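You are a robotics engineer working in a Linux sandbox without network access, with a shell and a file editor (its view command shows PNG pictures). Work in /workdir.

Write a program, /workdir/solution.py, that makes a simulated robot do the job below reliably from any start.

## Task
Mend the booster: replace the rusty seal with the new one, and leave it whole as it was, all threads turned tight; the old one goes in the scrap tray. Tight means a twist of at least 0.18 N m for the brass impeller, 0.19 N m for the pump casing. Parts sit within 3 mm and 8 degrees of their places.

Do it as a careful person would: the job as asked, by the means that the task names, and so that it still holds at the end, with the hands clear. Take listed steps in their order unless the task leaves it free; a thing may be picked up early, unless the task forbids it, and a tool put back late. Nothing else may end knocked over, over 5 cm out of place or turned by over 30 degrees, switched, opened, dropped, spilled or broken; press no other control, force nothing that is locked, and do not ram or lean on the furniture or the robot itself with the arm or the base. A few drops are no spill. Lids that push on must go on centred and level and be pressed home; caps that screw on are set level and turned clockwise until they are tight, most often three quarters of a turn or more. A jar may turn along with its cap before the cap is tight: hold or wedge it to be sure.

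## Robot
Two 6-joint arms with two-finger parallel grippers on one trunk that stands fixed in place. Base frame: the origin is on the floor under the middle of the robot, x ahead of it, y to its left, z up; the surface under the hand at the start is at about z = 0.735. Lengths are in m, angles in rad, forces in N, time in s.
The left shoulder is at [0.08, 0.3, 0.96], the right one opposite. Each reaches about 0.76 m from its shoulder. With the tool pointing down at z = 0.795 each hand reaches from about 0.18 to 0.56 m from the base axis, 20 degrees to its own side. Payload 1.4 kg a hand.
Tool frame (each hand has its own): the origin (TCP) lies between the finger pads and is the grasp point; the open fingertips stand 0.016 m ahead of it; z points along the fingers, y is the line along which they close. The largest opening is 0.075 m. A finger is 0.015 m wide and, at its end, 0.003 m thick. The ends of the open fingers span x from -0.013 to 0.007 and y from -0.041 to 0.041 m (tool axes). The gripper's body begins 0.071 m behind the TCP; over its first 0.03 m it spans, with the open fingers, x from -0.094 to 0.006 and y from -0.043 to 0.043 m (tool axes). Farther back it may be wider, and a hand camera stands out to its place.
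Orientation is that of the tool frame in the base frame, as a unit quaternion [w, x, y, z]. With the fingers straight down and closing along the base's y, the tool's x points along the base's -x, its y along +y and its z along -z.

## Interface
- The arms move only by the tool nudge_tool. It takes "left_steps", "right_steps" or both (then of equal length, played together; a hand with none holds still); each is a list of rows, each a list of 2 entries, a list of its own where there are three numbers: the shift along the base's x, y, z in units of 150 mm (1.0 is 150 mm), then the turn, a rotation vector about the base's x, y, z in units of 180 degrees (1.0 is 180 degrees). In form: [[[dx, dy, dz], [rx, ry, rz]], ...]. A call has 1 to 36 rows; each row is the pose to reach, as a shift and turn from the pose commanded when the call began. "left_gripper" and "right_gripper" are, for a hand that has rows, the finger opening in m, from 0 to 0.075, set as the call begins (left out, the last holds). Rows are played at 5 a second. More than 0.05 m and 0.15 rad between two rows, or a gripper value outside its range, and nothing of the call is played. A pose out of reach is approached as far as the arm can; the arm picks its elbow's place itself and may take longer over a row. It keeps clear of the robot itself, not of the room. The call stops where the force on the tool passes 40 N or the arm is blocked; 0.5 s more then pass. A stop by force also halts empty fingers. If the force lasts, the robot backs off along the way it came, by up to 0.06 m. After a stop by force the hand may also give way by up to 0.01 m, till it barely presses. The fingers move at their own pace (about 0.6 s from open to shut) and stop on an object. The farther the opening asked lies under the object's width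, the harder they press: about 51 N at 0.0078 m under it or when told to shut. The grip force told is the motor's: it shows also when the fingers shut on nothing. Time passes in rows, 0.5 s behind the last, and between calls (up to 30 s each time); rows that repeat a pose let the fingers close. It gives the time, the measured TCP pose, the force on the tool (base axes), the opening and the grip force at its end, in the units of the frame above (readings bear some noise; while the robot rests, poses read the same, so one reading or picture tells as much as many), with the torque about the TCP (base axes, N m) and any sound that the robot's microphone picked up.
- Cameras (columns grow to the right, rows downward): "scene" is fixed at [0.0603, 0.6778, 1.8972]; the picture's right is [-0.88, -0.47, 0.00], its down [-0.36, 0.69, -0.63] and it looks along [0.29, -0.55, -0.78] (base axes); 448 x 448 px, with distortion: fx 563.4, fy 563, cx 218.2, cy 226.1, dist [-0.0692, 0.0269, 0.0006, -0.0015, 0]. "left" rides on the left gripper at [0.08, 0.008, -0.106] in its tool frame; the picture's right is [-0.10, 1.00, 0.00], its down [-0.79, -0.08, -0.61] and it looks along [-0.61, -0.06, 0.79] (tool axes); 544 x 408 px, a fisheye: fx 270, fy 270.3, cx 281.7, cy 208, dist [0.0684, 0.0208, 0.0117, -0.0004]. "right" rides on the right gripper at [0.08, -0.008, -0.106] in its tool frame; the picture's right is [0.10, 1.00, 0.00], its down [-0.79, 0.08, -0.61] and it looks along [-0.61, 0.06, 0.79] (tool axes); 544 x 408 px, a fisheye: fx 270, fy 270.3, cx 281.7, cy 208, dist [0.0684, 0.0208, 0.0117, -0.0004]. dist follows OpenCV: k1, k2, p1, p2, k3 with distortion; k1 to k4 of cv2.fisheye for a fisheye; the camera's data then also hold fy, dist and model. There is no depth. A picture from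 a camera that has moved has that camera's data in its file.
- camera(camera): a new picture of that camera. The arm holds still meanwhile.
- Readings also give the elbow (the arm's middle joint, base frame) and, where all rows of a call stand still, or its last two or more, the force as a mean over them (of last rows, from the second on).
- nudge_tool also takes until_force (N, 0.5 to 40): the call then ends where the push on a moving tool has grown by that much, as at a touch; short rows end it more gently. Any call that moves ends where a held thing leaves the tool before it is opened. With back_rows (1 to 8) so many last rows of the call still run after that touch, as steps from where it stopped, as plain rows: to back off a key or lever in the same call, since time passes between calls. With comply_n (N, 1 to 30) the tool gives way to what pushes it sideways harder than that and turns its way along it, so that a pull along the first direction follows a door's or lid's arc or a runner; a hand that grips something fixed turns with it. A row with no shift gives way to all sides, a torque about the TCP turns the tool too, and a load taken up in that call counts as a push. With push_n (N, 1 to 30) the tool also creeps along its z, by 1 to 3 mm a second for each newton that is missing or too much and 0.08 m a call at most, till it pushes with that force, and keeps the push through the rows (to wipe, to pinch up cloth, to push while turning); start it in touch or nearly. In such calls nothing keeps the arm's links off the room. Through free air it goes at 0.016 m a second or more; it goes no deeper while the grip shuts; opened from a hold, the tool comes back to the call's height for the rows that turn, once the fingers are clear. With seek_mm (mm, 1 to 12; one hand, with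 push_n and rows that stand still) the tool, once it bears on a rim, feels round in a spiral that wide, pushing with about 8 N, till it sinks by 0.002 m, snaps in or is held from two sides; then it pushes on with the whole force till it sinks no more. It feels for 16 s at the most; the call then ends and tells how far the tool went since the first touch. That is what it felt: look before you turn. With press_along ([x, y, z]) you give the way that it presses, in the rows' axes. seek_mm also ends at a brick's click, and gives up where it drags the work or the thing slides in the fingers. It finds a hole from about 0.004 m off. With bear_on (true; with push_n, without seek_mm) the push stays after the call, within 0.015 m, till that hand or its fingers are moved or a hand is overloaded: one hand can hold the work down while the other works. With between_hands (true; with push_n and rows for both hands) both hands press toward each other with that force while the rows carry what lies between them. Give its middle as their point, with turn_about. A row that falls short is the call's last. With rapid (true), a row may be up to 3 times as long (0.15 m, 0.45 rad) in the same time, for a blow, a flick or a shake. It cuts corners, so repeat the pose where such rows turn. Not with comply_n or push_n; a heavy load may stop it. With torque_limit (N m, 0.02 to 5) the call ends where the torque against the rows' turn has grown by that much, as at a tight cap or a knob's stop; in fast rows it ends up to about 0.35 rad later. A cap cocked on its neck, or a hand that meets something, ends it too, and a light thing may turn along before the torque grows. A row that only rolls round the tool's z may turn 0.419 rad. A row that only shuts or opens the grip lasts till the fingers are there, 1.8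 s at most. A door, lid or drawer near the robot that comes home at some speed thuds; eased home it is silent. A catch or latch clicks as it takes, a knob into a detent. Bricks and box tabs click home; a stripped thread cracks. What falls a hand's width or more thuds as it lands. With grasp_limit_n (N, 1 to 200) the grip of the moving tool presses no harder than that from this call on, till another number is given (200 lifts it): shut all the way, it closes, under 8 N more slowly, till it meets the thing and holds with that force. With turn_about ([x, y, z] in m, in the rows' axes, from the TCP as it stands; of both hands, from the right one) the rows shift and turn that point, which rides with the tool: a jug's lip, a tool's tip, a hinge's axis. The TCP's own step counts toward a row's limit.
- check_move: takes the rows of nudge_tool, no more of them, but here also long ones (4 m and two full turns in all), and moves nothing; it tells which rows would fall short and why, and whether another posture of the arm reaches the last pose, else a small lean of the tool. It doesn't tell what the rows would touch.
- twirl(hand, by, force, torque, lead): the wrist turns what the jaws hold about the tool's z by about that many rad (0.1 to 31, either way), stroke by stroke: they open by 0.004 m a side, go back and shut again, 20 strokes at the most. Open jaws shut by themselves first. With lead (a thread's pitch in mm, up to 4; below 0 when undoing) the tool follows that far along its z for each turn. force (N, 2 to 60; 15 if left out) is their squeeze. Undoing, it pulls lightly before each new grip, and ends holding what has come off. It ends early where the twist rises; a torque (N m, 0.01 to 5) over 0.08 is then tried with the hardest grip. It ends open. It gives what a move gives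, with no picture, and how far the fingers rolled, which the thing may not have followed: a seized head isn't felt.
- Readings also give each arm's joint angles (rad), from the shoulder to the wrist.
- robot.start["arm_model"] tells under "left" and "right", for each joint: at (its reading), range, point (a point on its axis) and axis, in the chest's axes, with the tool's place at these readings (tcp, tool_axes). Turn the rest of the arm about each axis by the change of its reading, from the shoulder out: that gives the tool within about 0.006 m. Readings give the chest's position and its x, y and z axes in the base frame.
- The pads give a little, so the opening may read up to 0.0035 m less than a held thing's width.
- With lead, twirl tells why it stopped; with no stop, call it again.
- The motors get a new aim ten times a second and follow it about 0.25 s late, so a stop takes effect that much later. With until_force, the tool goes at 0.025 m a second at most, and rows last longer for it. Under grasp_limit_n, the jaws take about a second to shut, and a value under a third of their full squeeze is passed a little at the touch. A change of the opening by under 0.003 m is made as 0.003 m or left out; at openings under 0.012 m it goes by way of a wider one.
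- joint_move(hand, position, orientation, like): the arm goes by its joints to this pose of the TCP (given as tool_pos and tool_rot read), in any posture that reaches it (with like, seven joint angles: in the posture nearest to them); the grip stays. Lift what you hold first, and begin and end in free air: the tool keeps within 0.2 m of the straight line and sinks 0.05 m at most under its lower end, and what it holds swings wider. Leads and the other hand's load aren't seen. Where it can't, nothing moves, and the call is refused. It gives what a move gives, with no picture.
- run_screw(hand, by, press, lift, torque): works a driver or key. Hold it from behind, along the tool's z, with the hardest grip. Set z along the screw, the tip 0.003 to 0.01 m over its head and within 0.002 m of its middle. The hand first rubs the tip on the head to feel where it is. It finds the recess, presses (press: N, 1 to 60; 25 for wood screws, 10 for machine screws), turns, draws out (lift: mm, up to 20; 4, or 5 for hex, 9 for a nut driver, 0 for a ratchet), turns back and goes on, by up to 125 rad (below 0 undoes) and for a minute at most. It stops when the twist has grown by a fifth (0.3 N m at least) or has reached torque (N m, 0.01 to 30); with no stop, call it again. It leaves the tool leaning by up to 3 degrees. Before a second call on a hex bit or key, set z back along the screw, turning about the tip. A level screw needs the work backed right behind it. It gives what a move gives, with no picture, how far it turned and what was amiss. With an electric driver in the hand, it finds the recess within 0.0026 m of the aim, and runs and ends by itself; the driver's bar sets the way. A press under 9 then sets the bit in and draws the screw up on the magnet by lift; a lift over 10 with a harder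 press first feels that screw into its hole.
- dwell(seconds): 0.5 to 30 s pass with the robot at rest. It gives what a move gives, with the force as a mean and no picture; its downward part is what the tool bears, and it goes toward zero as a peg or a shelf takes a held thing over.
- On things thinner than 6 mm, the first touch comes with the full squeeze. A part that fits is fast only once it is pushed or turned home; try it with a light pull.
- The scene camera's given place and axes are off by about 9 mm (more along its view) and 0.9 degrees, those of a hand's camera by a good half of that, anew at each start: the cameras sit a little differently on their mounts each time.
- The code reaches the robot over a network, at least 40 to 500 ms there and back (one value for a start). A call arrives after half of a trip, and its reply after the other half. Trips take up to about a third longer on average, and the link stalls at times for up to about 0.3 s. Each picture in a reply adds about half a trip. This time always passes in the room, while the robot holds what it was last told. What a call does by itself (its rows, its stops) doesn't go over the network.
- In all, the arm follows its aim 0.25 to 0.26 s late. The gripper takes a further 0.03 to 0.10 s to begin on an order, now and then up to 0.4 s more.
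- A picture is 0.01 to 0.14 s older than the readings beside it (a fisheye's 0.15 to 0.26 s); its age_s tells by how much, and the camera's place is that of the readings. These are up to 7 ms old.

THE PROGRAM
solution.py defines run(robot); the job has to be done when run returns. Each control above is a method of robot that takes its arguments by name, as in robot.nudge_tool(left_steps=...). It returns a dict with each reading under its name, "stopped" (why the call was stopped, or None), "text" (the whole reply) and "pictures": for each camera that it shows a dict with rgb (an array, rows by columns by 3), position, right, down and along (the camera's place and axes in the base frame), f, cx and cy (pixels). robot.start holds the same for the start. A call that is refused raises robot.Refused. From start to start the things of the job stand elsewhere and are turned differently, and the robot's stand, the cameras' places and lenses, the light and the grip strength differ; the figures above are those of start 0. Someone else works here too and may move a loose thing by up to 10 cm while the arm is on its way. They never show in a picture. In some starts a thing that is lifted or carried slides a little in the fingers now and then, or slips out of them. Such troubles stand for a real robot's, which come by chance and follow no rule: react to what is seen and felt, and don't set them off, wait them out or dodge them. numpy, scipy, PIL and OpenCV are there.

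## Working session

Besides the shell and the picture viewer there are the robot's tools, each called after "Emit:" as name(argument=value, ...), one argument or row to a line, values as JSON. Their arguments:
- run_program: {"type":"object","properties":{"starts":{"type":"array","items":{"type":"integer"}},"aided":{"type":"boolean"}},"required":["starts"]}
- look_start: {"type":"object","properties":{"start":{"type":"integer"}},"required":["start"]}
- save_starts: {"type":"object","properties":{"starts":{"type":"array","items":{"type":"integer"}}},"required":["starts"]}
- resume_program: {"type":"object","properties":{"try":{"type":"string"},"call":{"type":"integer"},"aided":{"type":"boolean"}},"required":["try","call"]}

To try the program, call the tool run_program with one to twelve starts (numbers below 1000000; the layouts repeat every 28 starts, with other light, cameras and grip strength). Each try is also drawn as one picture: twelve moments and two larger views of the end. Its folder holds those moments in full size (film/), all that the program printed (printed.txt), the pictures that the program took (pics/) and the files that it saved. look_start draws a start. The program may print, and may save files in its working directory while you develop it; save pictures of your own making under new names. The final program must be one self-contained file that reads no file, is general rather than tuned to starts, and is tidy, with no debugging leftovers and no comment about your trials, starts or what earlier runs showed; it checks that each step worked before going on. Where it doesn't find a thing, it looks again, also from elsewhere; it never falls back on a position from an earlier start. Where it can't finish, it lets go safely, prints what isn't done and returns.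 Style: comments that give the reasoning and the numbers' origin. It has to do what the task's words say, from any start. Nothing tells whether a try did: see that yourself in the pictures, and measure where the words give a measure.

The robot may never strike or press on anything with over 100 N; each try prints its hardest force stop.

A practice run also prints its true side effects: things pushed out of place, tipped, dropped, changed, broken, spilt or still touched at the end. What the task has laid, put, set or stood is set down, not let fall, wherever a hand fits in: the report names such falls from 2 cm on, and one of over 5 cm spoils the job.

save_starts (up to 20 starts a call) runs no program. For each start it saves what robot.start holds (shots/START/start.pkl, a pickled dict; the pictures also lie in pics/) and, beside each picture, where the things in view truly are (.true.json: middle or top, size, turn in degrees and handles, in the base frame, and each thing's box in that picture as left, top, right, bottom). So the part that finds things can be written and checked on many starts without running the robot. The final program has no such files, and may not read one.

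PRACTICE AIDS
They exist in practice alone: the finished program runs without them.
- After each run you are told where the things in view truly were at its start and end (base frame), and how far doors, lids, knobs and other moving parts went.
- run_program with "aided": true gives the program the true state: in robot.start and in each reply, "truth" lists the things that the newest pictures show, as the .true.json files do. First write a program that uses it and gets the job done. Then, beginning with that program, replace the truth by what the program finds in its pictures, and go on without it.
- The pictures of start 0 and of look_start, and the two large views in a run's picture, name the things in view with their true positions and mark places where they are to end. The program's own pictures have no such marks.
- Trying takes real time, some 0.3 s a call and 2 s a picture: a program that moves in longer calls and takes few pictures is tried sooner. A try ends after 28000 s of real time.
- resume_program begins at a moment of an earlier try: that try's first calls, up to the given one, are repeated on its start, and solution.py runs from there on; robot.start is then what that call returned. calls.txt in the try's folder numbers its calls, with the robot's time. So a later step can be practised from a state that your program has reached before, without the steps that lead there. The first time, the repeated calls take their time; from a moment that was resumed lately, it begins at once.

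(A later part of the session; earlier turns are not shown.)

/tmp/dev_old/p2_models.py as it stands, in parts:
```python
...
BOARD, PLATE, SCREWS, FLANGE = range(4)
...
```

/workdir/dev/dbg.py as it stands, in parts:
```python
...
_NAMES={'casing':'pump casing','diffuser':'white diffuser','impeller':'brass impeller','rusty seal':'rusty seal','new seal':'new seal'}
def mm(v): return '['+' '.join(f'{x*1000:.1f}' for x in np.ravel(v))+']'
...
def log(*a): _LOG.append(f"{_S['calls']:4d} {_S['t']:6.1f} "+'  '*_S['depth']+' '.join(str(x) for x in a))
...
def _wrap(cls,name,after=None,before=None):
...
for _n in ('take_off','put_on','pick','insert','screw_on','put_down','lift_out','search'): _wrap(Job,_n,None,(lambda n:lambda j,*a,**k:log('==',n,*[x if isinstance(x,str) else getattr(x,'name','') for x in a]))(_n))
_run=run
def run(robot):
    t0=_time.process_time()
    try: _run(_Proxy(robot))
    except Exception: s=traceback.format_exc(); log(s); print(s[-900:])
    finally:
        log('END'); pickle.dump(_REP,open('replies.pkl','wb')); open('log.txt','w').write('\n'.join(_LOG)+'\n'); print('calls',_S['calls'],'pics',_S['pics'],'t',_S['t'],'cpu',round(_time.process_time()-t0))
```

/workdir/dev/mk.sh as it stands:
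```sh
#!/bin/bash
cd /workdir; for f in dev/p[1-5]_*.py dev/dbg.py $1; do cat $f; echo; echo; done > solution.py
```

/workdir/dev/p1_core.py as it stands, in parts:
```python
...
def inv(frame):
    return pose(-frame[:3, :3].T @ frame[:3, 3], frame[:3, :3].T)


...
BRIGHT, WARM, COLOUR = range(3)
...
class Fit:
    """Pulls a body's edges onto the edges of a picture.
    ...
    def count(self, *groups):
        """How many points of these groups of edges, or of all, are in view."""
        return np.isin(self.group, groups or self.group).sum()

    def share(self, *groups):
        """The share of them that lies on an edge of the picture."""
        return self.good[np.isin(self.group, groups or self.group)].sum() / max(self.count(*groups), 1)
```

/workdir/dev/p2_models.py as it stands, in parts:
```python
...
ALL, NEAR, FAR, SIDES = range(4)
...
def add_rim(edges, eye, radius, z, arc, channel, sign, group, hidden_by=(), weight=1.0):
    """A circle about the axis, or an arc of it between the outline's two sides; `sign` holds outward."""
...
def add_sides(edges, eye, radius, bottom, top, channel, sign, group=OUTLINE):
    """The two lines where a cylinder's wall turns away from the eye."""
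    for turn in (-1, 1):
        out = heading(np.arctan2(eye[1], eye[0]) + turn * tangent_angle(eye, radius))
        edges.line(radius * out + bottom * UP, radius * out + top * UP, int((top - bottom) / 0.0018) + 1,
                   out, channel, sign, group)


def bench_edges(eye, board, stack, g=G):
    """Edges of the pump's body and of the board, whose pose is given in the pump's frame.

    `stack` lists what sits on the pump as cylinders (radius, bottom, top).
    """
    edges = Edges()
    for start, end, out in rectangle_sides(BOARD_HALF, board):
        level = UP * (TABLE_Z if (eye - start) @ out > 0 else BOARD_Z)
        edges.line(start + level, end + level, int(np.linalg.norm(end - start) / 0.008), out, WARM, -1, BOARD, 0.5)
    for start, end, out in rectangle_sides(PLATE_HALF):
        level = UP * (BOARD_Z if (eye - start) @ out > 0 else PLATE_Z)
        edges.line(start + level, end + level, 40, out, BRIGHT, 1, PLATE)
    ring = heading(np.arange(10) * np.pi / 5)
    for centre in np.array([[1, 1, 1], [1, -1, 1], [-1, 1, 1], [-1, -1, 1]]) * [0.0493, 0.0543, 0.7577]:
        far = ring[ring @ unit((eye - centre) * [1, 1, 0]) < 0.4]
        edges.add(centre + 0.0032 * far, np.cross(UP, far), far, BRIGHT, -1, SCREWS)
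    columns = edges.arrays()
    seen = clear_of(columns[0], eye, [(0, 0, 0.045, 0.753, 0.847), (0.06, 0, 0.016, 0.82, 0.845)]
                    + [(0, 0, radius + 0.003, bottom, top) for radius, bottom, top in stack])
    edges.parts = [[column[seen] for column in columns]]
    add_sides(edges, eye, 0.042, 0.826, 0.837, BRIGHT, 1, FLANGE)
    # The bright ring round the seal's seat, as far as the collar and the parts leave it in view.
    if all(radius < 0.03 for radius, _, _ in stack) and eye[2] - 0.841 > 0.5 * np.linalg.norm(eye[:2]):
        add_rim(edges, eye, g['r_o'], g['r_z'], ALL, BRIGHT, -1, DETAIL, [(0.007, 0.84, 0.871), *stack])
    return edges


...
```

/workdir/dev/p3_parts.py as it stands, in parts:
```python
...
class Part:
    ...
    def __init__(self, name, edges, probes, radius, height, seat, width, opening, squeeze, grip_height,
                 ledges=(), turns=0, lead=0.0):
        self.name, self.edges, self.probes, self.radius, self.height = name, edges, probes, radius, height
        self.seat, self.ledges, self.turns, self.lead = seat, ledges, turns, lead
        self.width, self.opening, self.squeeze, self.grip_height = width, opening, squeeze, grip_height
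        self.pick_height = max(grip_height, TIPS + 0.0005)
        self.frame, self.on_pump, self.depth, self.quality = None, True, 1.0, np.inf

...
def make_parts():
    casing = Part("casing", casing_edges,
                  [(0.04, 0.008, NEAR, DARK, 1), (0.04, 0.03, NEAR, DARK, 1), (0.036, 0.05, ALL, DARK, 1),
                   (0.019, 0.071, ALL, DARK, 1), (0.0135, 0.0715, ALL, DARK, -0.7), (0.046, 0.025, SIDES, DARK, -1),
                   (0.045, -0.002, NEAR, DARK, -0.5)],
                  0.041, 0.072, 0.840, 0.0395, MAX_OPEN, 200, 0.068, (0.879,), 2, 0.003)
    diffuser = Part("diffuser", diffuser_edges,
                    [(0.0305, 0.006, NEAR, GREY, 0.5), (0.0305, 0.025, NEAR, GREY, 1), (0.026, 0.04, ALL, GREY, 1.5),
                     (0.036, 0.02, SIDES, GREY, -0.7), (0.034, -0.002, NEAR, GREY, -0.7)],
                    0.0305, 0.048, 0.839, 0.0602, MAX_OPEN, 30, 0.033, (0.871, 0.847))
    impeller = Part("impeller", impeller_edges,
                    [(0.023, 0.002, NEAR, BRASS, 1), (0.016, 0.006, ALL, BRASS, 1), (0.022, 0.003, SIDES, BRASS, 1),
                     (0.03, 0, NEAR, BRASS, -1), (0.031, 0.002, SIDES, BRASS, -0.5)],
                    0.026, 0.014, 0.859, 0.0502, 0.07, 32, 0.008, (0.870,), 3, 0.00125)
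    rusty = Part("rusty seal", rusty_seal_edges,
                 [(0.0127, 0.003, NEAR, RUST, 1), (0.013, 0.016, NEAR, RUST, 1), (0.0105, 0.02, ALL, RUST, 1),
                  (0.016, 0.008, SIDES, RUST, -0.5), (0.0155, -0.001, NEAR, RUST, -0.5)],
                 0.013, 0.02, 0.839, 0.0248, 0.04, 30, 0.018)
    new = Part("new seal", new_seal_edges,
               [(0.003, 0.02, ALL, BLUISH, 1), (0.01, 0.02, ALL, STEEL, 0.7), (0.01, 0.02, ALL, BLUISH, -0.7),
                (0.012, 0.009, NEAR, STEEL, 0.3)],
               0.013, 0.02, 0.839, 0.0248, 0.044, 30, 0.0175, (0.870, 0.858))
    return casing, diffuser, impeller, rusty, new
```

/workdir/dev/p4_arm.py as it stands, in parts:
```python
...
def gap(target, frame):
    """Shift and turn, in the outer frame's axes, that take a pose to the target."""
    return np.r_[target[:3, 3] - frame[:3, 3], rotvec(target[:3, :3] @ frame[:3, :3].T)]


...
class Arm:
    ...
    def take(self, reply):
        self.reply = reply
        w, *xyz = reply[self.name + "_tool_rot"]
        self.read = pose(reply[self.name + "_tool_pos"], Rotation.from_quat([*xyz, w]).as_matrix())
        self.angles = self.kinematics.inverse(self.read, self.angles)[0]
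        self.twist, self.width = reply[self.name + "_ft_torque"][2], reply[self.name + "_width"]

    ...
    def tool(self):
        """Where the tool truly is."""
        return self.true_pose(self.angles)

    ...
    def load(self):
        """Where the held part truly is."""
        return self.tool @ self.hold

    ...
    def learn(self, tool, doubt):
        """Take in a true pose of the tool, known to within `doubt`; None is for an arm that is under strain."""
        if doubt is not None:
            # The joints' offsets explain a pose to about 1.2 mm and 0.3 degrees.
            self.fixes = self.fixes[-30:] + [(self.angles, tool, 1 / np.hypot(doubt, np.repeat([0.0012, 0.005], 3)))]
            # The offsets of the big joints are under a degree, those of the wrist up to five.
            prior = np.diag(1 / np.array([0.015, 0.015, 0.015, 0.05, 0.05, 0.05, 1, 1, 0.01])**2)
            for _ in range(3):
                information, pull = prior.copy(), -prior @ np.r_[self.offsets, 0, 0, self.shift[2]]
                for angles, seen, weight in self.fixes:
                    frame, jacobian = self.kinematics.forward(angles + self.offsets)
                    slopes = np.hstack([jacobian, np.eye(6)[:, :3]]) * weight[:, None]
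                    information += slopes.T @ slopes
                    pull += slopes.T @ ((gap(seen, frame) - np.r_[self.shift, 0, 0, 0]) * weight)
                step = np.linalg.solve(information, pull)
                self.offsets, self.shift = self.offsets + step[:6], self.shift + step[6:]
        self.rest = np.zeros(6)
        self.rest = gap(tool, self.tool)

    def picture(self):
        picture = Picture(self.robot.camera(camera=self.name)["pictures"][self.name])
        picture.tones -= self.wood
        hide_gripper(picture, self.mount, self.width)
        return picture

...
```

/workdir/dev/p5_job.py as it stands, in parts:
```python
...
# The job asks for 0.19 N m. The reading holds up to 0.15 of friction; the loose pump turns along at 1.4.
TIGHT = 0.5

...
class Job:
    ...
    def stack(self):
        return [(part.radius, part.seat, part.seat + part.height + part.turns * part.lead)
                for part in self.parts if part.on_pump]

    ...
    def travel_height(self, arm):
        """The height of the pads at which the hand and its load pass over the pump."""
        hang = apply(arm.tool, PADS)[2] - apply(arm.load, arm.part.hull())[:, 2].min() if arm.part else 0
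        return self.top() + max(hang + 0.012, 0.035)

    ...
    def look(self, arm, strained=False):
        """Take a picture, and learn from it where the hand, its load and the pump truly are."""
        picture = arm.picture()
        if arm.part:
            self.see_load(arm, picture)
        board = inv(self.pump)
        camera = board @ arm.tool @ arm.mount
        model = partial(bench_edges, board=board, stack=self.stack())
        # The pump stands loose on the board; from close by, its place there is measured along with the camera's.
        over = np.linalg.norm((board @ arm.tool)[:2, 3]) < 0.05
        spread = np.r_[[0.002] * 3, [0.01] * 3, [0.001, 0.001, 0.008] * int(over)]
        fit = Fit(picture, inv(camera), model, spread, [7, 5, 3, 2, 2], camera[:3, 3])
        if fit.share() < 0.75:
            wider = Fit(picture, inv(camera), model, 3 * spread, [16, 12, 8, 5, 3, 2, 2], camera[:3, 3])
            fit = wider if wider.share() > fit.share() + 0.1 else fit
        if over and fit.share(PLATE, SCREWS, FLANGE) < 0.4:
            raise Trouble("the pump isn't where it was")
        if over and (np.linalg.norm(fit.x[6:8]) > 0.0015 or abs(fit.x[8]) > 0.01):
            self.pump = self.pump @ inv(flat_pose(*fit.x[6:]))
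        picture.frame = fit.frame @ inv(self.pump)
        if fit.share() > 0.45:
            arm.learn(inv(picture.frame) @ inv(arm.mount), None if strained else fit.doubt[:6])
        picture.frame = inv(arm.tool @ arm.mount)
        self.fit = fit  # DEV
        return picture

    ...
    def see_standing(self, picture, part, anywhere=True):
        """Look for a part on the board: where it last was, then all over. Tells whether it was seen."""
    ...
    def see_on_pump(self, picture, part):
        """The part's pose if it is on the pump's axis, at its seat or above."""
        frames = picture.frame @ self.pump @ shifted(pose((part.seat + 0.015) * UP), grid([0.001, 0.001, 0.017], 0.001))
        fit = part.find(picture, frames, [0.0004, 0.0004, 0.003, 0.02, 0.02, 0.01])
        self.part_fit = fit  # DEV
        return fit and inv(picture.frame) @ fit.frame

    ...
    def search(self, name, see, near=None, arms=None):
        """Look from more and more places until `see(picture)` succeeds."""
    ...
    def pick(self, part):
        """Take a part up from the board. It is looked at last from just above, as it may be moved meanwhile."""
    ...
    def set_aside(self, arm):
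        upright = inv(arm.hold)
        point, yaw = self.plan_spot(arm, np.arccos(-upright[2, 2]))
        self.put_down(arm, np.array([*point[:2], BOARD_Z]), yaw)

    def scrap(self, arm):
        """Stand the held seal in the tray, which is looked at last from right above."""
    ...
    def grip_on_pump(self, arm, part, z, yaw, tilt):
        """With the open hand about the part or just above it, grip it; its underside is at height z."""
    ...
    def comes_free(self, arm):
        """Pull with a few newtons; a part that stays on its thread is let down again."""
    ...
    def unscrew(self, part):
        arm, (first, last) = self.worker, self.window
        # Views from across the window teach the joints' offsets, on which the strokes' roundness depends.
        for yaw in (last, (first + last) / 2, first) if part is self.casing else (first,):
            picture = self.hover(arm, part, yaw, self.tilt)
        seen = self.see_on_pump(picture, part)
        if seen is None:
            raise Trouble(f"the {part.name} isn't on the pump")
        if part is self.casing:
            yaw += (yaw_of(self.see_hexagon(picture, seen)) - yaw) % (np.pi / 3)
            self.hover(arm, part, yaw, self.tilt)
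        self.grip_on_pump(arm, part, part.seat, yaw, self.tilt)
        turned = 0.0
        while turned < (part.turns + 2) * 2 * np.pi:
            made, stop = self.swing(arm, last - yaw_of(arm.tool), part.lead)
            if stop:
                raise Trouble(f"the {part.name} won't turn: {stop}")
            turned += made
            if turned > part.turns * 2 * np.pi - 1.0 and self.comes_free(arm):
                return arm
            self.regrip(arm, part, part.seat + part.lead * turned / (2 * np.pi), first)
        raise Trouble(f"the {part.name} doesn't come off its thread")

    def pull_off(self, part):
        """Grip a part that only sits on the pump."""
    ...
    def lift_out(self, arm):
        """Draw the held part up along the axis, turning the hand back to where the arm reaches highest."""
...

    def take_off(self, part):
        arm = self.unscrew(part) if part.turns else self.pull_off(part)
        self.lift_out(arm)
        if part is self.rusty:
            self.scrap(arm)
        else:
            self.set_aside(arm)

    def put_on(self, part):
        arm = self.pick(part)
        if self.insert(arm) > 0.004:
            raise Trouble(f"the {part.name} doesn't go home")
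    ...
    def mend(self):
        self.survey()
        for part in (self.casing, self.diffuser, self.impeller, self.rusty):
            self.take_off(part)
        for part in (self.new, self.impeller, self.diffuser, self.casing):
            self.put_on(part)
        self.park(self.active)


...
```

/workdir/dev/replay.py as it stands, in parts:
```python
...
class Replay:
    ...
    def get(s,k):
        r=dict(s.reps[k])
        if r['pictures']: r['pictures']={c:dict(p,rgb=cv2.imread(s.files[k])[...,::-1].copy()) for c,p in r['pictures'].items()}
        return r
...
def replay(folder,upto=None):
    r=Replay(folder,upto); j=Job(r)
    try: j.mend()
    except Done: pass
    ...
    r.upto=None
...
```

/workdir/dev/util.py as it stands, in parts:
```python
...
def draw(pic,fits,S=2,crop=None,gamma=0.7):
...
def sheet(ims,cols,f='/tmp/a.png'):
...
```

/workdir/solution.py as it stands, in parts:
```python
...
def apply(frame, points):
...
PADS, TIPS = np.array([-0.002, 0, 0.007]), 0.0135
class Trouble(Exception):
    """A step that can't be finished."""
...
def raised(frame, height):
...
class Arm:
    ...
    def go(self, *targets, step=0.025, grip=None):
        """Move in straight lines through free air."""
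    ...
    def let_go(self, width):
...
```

```bash
cd /workdir/dev; python - <<'E'
import re
s=open('p2_models.py').read()
s=s.replace("""    add_sides(edges, eye, 0.042, 0.826, 0.837, BRIGHT, 1, FLANGE)
""","""    add_sides(edges, eye, 0.042, 0.826, 0.837, BRIGHT, 1, FLANGE)
    add_rim(edges, eye, 0.042, 0.8265, NEAR, WARM, -1, FLANGE, [(0.0415, 0.83, top) for _, _, top in stack[:0]])
""")
open('/tmp/p2_try.py','w').write(s)
E
cat > /tmp/t1.py <<'E'
exec(open('/workdir/dev/env.py').read()); exec(open('/workdir/dev/replay.py').read())
j,r=replay('/workdir/runs/023_start1',547)
arm=j.right
import copy
old=bench_edges
def v1(eye,board,stack):
    e=old(eye,board,stack); add_rim(e,eye,0.042,0.8265,NEAR,WARM,-1,FLANGE); return e
def v2(eye,board,stack):
    e=v1(eye,board,stack); add_sides(e,eye,0.0412,0.85,0.878,BRIGHT,1,FLANGE); return e
ims=[]
for k in (548,557,566,575,582,591):
    arm.take(r.get(k-1)); arm.rest=np.zeros(6); r.k=k-1
    p=arm.picture(); cam=arm.tool@arm.mount
    for nm,m in (('old',old),('v1',v1),('v2',v2)):
      for sp in (1,2):
        f=Fit(p,inv(cam),partial(m,board=np.eye(4),stack=j.stack()),np.r_[[0.002*sp]*3,[0.01*sp]*3,0.001,0.001,0.008],[7,5,3,2,2],cam[:3,3])
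        g=gap(inv(f.frame)@inv(arm.mount),arm.tool)
        print(k,nm,sp,(g[:3]*1000).round(1),np.degrees(g[3:]).round(1),(f.doubt[:3]*1000).round(2),'sh',round(f.share(),2),f.count(),[f.count(x) for x in range(4)],round(f.share(FLANGE),2),(f.x[6:8]*1000).round(1))
    if k in (548,591): ims.append(draw(p,[f],2))
sheet(ims,1)
E
python /tmp/t1.py
```

```text
548 old 1 [ 1.3 -0.5  0.2] [-0.2  0.4  0.1] [0.61 0.49 0.41] sh 0.96 156 [np.int64(95), np.int64(47), np.int64(0), np.int64(14)] 0.91 [-0.6  0.1]
548 old 2 [ 1.4 -0.5  0.2] [-0.2  0.4  0.2] [0.65 0.51 0.42] sh 0.97 157 [np.int64(96), np.int64(47), np.int64(0), np.int64(14)] 0.9 [-0.7  0.1]
548 v1 1 [0.3 1.3 0.5] [-0.3  0.1  0.2] [0.59 0.23 0.36] sh 0.91 195 [np.int64(99), np.int64(47), np.int64(0), np.int64(49)] 0.72 [-0.2  0.3]
548 v1 2 [0.3 1.4 0.5] [-0.3  0.1  0.2] [0.63 0.23 0.36] sh 0.91 195 [np.int64(99), np.int64(47), np.int64(0), np.int64(49)] 0.72 [-0.2  0.2]
548 v2 1 [0.3 1.2 0.6] [-0.3  0.1  0.2] [0.55 0.22 0.35] sh 0.87 227 [np.int64(99), np.int64(47), np.int64(0), np.int64(81)] 0.68 [-0.2  0.2]
548 v2 2 [0.3 1.2 0.6] [-0.3  0.1  0.3] [0.6  0.22 0.35] sh 0.87 228 [np.int64(100), np.int64(47), np.int64(0), np.int64(81)] 0.68 [-0.2  0.2]
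557 old 1 [-1.5  3.4  0.3] [-0.1 -0.5  0.3] [0.77 0.72 0.41] sh 0.93 159 [np.int64(99), np.int64(46), np.int64(0), np.int64(14)] 0.57 [0.8 0.1]
557 old 2 [-3.2  5.9  0.4] [-0.1 -1.   0.3] [0.78 0.64 0.4 ] sh 0.94 157 [np.int64(101), np.int64(42), np.int64(0), np.int64(14)] 0.6 [1.7 0.1]
557 v1 1 [0.4 1.3 0.4] [-0.1  0.1  0.3] [0.58 0.24 0.39] sh 0.91 193 [np.int64(96), np.int64(47), np.int64(0), np.int64(50)] 0.71 [-0.2  0.1]
557 v1 2 [0.5 1.3 0.5] [-0.2  0.2  0.4] [0.61 0.23 0.39] sh 0.91 193 [np.int64(96), np.int64(47), np.int64(0), np.int64(50)] 0.71 [-0.2  0.1]
557 v2 1 [0.2 1.1 0.5] [-0.2  0.1  0.3] [0.54 0.24 0.38] sh 0.85 225 [np.int64(96), np.int64(47), np.int64(0), np.int64(82)] 0.62 [-0.1  0.2]
557 v2 2 [0.3 1.1 0.6] [-0.2  0.1  0.4] [0.58 0.24 0.38] sh 0.85 225 [np.int64(96), np.int64(47), np.int64(0), np.int64(82)] 0.63 [-0.1  0.1]
566 old 1 [ 1.1 -0.2  0.2] [-0.2  0.4  0.2] [0.59 0.5  0.41] sh 0.97 157 [np.int64(93), np.int64(50), np.int64(0), np.int64(14)] 0.92 [-0.6  0.1]
566 old 2 [ 1.3 -0.2  0.2] [-0.2  0.5  0.3] [0.62 0.51 0.42] sh 0.97 157 [np.int64(93), np.int64(50), np.int64(0), np.int64(14)] 0.92 [-0.7  0. ]
566 v1 1 [0.4 1.3 0.4] [-0.3  0.2  0.2] [0.57 0.24 0.38] sh 0.91 195 [np.int64(95), np.int64(50), np.int64(0), np.int64(50)] 0.71 [-0.3  0.1]
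566 v1 2 [0.5 1.4 0.4] [-0.3  0.2  0.3] [0.61 0.24 0.38] sh 0.91 195 [np.int64(96), np.int64(49), np.int64(0), np.int64(50)] 0.72 [-0.4  0.2]
566 v2 1 [0.4 1.1 0.5] [-0.3  0.2  0.2] [0.53 0.24 0.37] sh 0.89 227 [np.int64(95), np.int64(50), np.int64(0), np.int64(82)] 0.72 [-0.3  0.1]
566 v2 2 [0.5 1.1 0.5] [-0.3  0.2  0.3] [0.56 0.23 0.37] sh 0.89 228 [np.int64(96), np.int64(50), np.int64(0), np.int64(82)] 0.73 [-0.4  0.2]
575 old 1 [ 1.1 -0.4  0.1] [-0.2  0.4  0.1] [0.57 0.46 0.42] sh 0.96 160 [np.int64(93), np.int64(52), np.int64(1), np.int64(14)] 0.91 [-0.7 -0. ]
575 old 2 [ 1.1 -0.3  0.1] [-0.2  0.5  0.1] [0.61 0.45 0.43] sh 0.97 160 [np.int64(93), np.int64(51), np.int64(2), np.int64(14)] 0.91 [-0.8 -0. ]
575 v1 1 [0.2 1.2 0.3] [-0.2  0.2  0.2] [0.57 0.26 0.41] sh 0.89 193 [np.int64(92), np.int64(51), np.int64(0), np.int64(50)] 0.66 [-0.3  0. ]
575 v1 2 [0.2 1.3 0.4] [-0.3  0.2  0.2] [0.61 0.26 0.4 ] sh 0.9 193 [np.int64(93), np.int64(50), np.int64(0), np.int64(50)] 0.66 [-0.4  0.1]
575 v2 1 [0.3 1.  0.4] [-0.2  0.2  0.2] [0.51 0.25 0.39] sh 0.89 224 [np.int64(92), np.int64(50), np.int64(0), np.int64(82)] 0.75 [-0.4  0. ]
575 v2 2 [0.4 1.  0.5] [-0.3  0.2  0.3] [0.54 0.24 0.38] sh 0.9 226 [np.int64(94), np.int64(50), np.int64(0), np.int64(82)] 0.75 [-0.5  0.1]
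582 old 1 [ 0.9 -0.2  0.3] [-0.1  0.4  0.1] [0.6  0.48 0.43] sh 0.96 158 [np.int64(91), np.int64(51), np.int64(2), np.int64(14)] 0.83 [-0.7  0. ]
582 old 2 [ 1.1 -0.3  0.3] [-0.2  0.5  0.2] [0.61 0.48 0.44] sh 0.96 159 [np.int64(91), np.int64(51), np.int64(3), np.int64(14)] 0.84 [-0.8 -0. ]
582 v1 1 [0.1 1.3 0.5] [-0.2  0.2  0.2] [0.58 0.25 0.4 ] sh 0.89 193 [np.int64(93), np.int64(50), np.int64(0), np.int64(50)] 0.65 [-0.4  0. ]
582 v1 2 [0.2 1.3 0.6] [-0.2  0.2  0.3] [0.61 0.26 0.4 ] sh 0.89 192 [np.int64(92), np.int64(50), np.int64(0), np.int64(50)] 0.66 [-0.4  0. ]
582 v2 1 [0.3 1.  0.7] [-0.2  0.2  0.2] [0.52 0.25 0.38] sh 0.89 224 [np.int64(92), np.int64(50), np.int64(0), np.int64(82)] 0.74 [-0.5  0. ]
582 v2 2 [0.3 1.1 0.7] [-0.3  0.2  0.3] [0.55 0.24 0.38] sh 0.89 225 [np.int64(93), np.int64(50), np.int64(0), np.int64(82)] 0.75 [-0.5  0. ]
591 old 1 [ 0.9 -0.1  0.1] [-0.1  0.4  0.2] [0.59 0.46 0.42] sh 0.95 161 [np.int64(92), np.int64(51), np.int64(4), np.int64(14)] 0.76 [-0.8 -0. ]
591 old 2 [ 1.1 -0.1  0.1] [-0.1  0.5  0.2] [0.62 0.48 0.44] sh 0.95 161 [np.int64(92), np.int64(51), np.int64(4), np.int64(14)] 0.78 [-0.9 -0. ]
591 v1 1 [0.  1.3 0.4] [-0.2  0.2  0.3] [0.58 0.26 0.39] sh 0.88 192 [np.int64(91), np.int64(49), np.int64(2), np.int64(50)] 0.63 [-0.4  0. ]
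591 v1 2 [0.1 1.4 0.4] [-0.2  0.2  0.3] [0.61 0.26 0.4 ] sh 0.88 192 [np.int64(91), np.int64(49), np.int64(2), np.int64(50)] 0.63 [-0.4  0. ]
591 v2 1 [0.2 1.1 0.5] [-0.2  0.2  0.3] [0.5  0.24 0.38] sh 0.89 225 [np.int64(91), np.int64(49), np.int64(3), np.int64(82)] 0.75 [-0.5  0. ]
591 v2 2 [0.3 1.2 0.5] [-0.2  0.2  0.4] [0.55 0.25 0.38] sh 0.89 224 [np.int64(91), np.int64(48), np.int64(3), np.int64(82)] 0.76 [-0.5  0. ]
```

```bash
cd /workdir/dev; python - <<'E'
def sub(f,a,b):
    s=open(f).read(); assert s.count(a)==1,(f,a,s.count(a)); open(f,'w').write(s.replace(a,b))
sub('p2_models.py',"""    add_sides(edges, eye, 0.042, 0.826, 0.837, BRIGHT, 1, FLANGE)
""","""    add_sides(edges, eye, 0.042, 0.826, 0.837, BRIGHT, 1, FLANGE)
    add_rim(edges, eye, 0.042, 0.8265, NEAR, WARM, -1, FLANGE)
""")
sub('p4_arm.py',"""            self.fixes = self.fixes[-30:] + [(""","""            self.fixes = [fix for fix in self.fixes[-30:] if np.abs(fix[0] - self.angles).max() > 0.04]
            self.fixes += [(""")
sub('p5_job.py',"""        board = inv(self.pump)
        camera = board @ arm.tool @ arm.mount
""","""        board, rest, arm.rest = inv(self.pump), arm.rest, np.zeros(6)
        camera, arm.rest = board @ arm.tool @ arm.mount, rest
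""")
sub('p3_parts.py',"0.0502, 0.07, 32, 0.008","0.0502, 0.07, 200, 0.008")
E
head -20 ../runs/023_start6/calls.txt | cut -c1-200; tail -3 ../runs/023_start6/calls.txt | cut -c1-300; python - <<'E'
import pickle
r=pickle.load(open('/workdir/runs/023_start6/replies.pkl','rb'))
for k in range(len(r)-1,0,-1):
    if r[k].get('truth'):
        for t in r[k]['truth']: print(k,t)
        break
print(r[-1]['text'])
E
cat ../runs/023_start6/printed.txt | tail -5
```

```text
1 3.0 s nudge_tool
2 3.1 s camera
3 6.5 s nudge_tool
4 9.7 s nudge_tool
5 9.7 s camera
6 12.6 s nudge_tool
7 17.5 s nudge_tool
8 17.5 s camera
9 20.8 s nudge_tool
10 20.8 s camera
11 24.1 s nudge_tool
12 24.1 s camera
13 26.2 s nudge_tool
14 26.2 s camera
15 29.3 s nudge_tool
16 32.3 s nudge_tool
17 33.2 s nudge_tool
18 34.2 s nudge_tool
19 35.2 s nudge_tool
20 36.1 s nudge_tool
193 432.2 s camera
194 433.6 s nudge_tool
195 435.5 s nudge_tool
195 {'name': 'new seal', 'centre': [0.276, 0.113, 0.757], 'size': [0.026, 0.026, 0.02], 'yaw': -8.0, 'tilt': 0, 'foot_top_z': [0.747, 0.767]}
195 {'name': 'brass impeller', 'centre': [0.527, -0.111, 0.773], 'size': [0.052, 0.052, 0.014], 'yaw': -146.0, 'tilt': 90, 'foot_top_z': [0.736, 0.81]}
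195 {'name': 'pump casing', 'centre': [0.323, -0.209, 0.783], 'size': [0.08, 0.08, 0.072], 'yaw': -70.0, 'tilt': 0, 'foot_top_z': [0.747, 0.819]}
195 {'name': 'rusty seal', 'centre': [0.382, -0.05, 0.849], 'size': [0.026, 0.026, 0.02], 'yaw': -90.0, 'tilt': 0, 'foot_top_z': [0.839, 0.859]}
195 {'name': 'scrap tray', 'top': [0.452, -0.305, 0.751], 'size': [0.104, 0.084], 'yaw': -90.0}
195 {'name': 'booster pump body', 'centre': [0.389, -0.05, 0.808], 'size': [0.13, 0.134, 0.123], 'yaw': -90.0, 'tilt': 0, 'foot_top_z': [0.747, 0.87]}
195 {'name': 'scrap tray', 'centre': [0.452, -0.305, 0.759], 'size': [0.11, 0.09, 0.024], 'yaw': -90.0, 'tilt': 0, 'foot_top_z': [0.747, 0.771]}
195 {'name': 'seal repair kit board', 'centre': [0.382, -0.05, 0.757], 'size': [0.88, 0.33, 0.045], 'yaw': -90.0, 'tilt': 0, 'foot_top_z': [0.735, 0.78]}
195 {'name': 'seal repair leaflet', 'centre': [0.698, 0.02, 0.868], 'size': [0.42, 0.193, 0.265], 'yaw': -81.0, 'tilt': 0, 'foot_top_z': [0.735, 1.0]}
t: 435.5
left_tool_pos: [0.3398, 0.3552, 0.9862]
left_tool_rot: [0.107, 0.016, 0.994, -0.016]
left_force: [-0.3, 0.5, 0.2]
left_ft_torque: [0.02, 0.02, -0.01]
left_width: 0.075
left_finger_force: 0.1
left_joint angles: [-0.204, 0.024, 0.0, 1.759, 1.155, 1.494, -0.229]
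left_elbow: [0.086, 0.3049, 1.2241]
right_tool_pos: [0.4395, -0.171, 0.9105]
right_tool_rot: [0.205, -0.52, 0.823, 0.102]
right_force: [2.2, 0.5, 0.6]
right_ft_torque: [0.01, 0.05, 0.02]
right_width: 0.0325
right_finger_force: 0.0
right_joint angles: [0.278, 0.314, 0.0, 1.747, 0.73, 1.264, -0.796]
right_elbow: [0.1579, -0.272, 1.2109]
right joints allow a turn about the tool's z of: [2.967, -1.222]
chest position: [0.0001, -0.0001, 0.96]
chest axes: [[1.0, 0.0, 0.0], [0.0, 1.0, 0.0], [0.0, 0.0, 1.0]]
stopped in row 7 (right hand): the held thing left the tool; the commanded pose is now the measured one
  File "solution.py", line 791, in send
    raise Slipped
<run_path>.Slipped

calls 195 pics 28 t 435.5 cpu 7
```

```bash
cd /workdir/dev; cat > /tmp/ed.py <<'E'
def sub(f,a,b):
    f='/workdir/dev/'+f; s=open(f).read(); assert s.count(a)==1,(f,a,s.count(a)); open(f,'w').write(s.replace(a,b))
E
python - <<'E'
exec(open('/tmp/ed.py').read())
sub('p5_job.py','''    def take_off(self, part):
        arm = self.unscrew(part) if part.turns else self.pull_off(part)
        self.lift_out(arm)
        if part is self.rusty:
            self.scrap(arm)
        else:
            self.set_aside(arm)

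    def put_on(self, part):
        arm = self.pick(part)
''','''    def fetch(self, part):
        """Get a part into a hand, from wherever it is."""
        if not part.on_pump:
            return self.pick(part)
        arm = self.unscrew(part) if part.turns else self.pull_off(part)
        self.lift_out(arm)
        return arm

    def recover(self, arm):
        """After a slip, draw the empty hand back and see where the part has come to rest."""
        part = arm.part
        arm.let_go(part.opening)
        arm.go(raised(arm.tool, max(self.travel_height(arm) + 0.03 - apply(arm.tool, PADS)[2], 0.01)), step=0.015)
        part.frame, part.on_pump = None, False

        def see(picture):
            part.on_pump = self.see_on_pump(picture, part) is not None
            return part.on_pump or self.see_standing(picture, part)

        self.search(part.name, see, arm.tool[:3, 3])

    def attempt(self, step, part):
        for _ in range(5):
            try:
                return step(part)
            except Slipped:
                self.recover(self.active)
        raise Trouble(f"the {part.name} keeps slipping out of the fingers")

    def take_off(self, part):
        arm = self.fetch(part)
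        if part is self.rusty:
            self.scrap(arm)
        else:
            self.set_aside(arm)

    def put_on(self, part):
        arm = self.fetch(part)
''')
sub('p5_job.py','''            self.take_off(part)
''','''            self.attempt(self.take_off, part)
''')
sub('p5_job.py','''            self.put_on(part)
''','''            self.attempt(self.put_on, part)
''')
sub('p5_job.py','''            if turned > part.turns * 2 * np.pi - 1.0 and self.comes_free(arm):
                return arm
''','''            if (part.undone or turned > part.turns * 2 * np.pi - 1.0) and self.comes_free(arm):
                part.undone = True
                return arm
''')
sub('p5_job.py','''        self.grip_on_pump(arm, part, part.seat, yaw, self.tilt)
        turned = 0.0
        while turned < (part.turns + 2) * 2 * np.pi:
''','''        turned = part.turns * 2 * np.pi * part.undone
        self.grip_on_pump(arm, part, part.seat + part.lead * turned / (2 * np.pi), yaw, self.tilt)
        while turned < (part.turns + 2) * 2 * np.pi:
''')
sub('p5_job.py','''(part.undone or turned > part.turns * 2 * np.pi - 1.0) and''','''turned > part.turns * 2 * np.pi - 1.0 and''')
sub('p3_parts.py',"self.frame, self.on_pump, self.depth, self.quality = None, True, 1.0, np.inf","self.frame, self.on_pump, self.undone, self.depth, self.quality = None, True, False, 1.0, np.inf")
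sub('p5_job.py',"TIGHT = 0.5","TIGHT = 0.45")
sub('dbg.py','''_run=run
''','''def _state(j):
    ix=lambda x,l:None if x is None else l.index(x)
    return dict(job={k:v for k,v in vars(j).items() if k in('pump','tray','tilt','window')},active=ix(j.active,j.arms),worker=ix(j.worker,j.arms),
      arms=[dict({k:v for k,v in vars(a).items() if k not in('robot','part','kinematics','reply')},part=ix(a.part,j.parts)) for a in j.arms],
      parts=[{k:v for k,v in vars(p).items() if k in('frame','on_pump','undone','depth','quality')} for p in j.parts],start=_REP[0])
def _keep(j,*a,**k): pickle.dump(_state(j),open(f"state_{_S['calls']}.pkl",'wb'))
def _restore(robot,f):
    st=pickle.load(open(f,'rb')); now=robot.start; robot.start=st['start']; j=Job(robot); vars(j).update(st['job']); _REP[0]=st['start']
    j.active=None if st['active'] is None else j.arms[st['active']]; j.worker=j.arms[st['worker']]
    for a,d in zip(j.arms,st['arms']): vars(a).update(d); a.part=None if d['part'] is None else j.parts[d['part']]
    for p,d in zip(j.parts,st['parts']): vars(p).update(d)
    return j
def _where(*a,**k):
    b=_T.get('seal repair kit board')
    if b: log('TRUTH',' | '.join(f"{n} {mm(np.array(_T[m]['centre'])-np.r_[b['centre'][:2],0])} t{_T[m]['tilt']} y{_T[m]['yaw']}" for n,m in _NAMES.items() if m in _T))
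def _slip(j,arm): _keep(j); log('SLIP',arm.part.name,'at',mm(arm.load[:3,3])); _S['slip']=arm.part; _where()
for _n in ('take_off','put_on'): _wrap(Job,_n,None,_keep)
_wrap(Job,'recover',_where,_slip)
_run=run
''')
sub('dbg.py',"log('END');","_where(); log('END'); print('\\n'.join(l[:260] for l in _LOG if any(w in l for w in('SLIP','TRUTH','TIGHT','STOP st','BLOCKED')) and 'torque grew' not in l));")
E
./mk.sh; python -c "import ast;ast.parse(open('/workdir/solution.py').read())"
```

```text
(no output)
```

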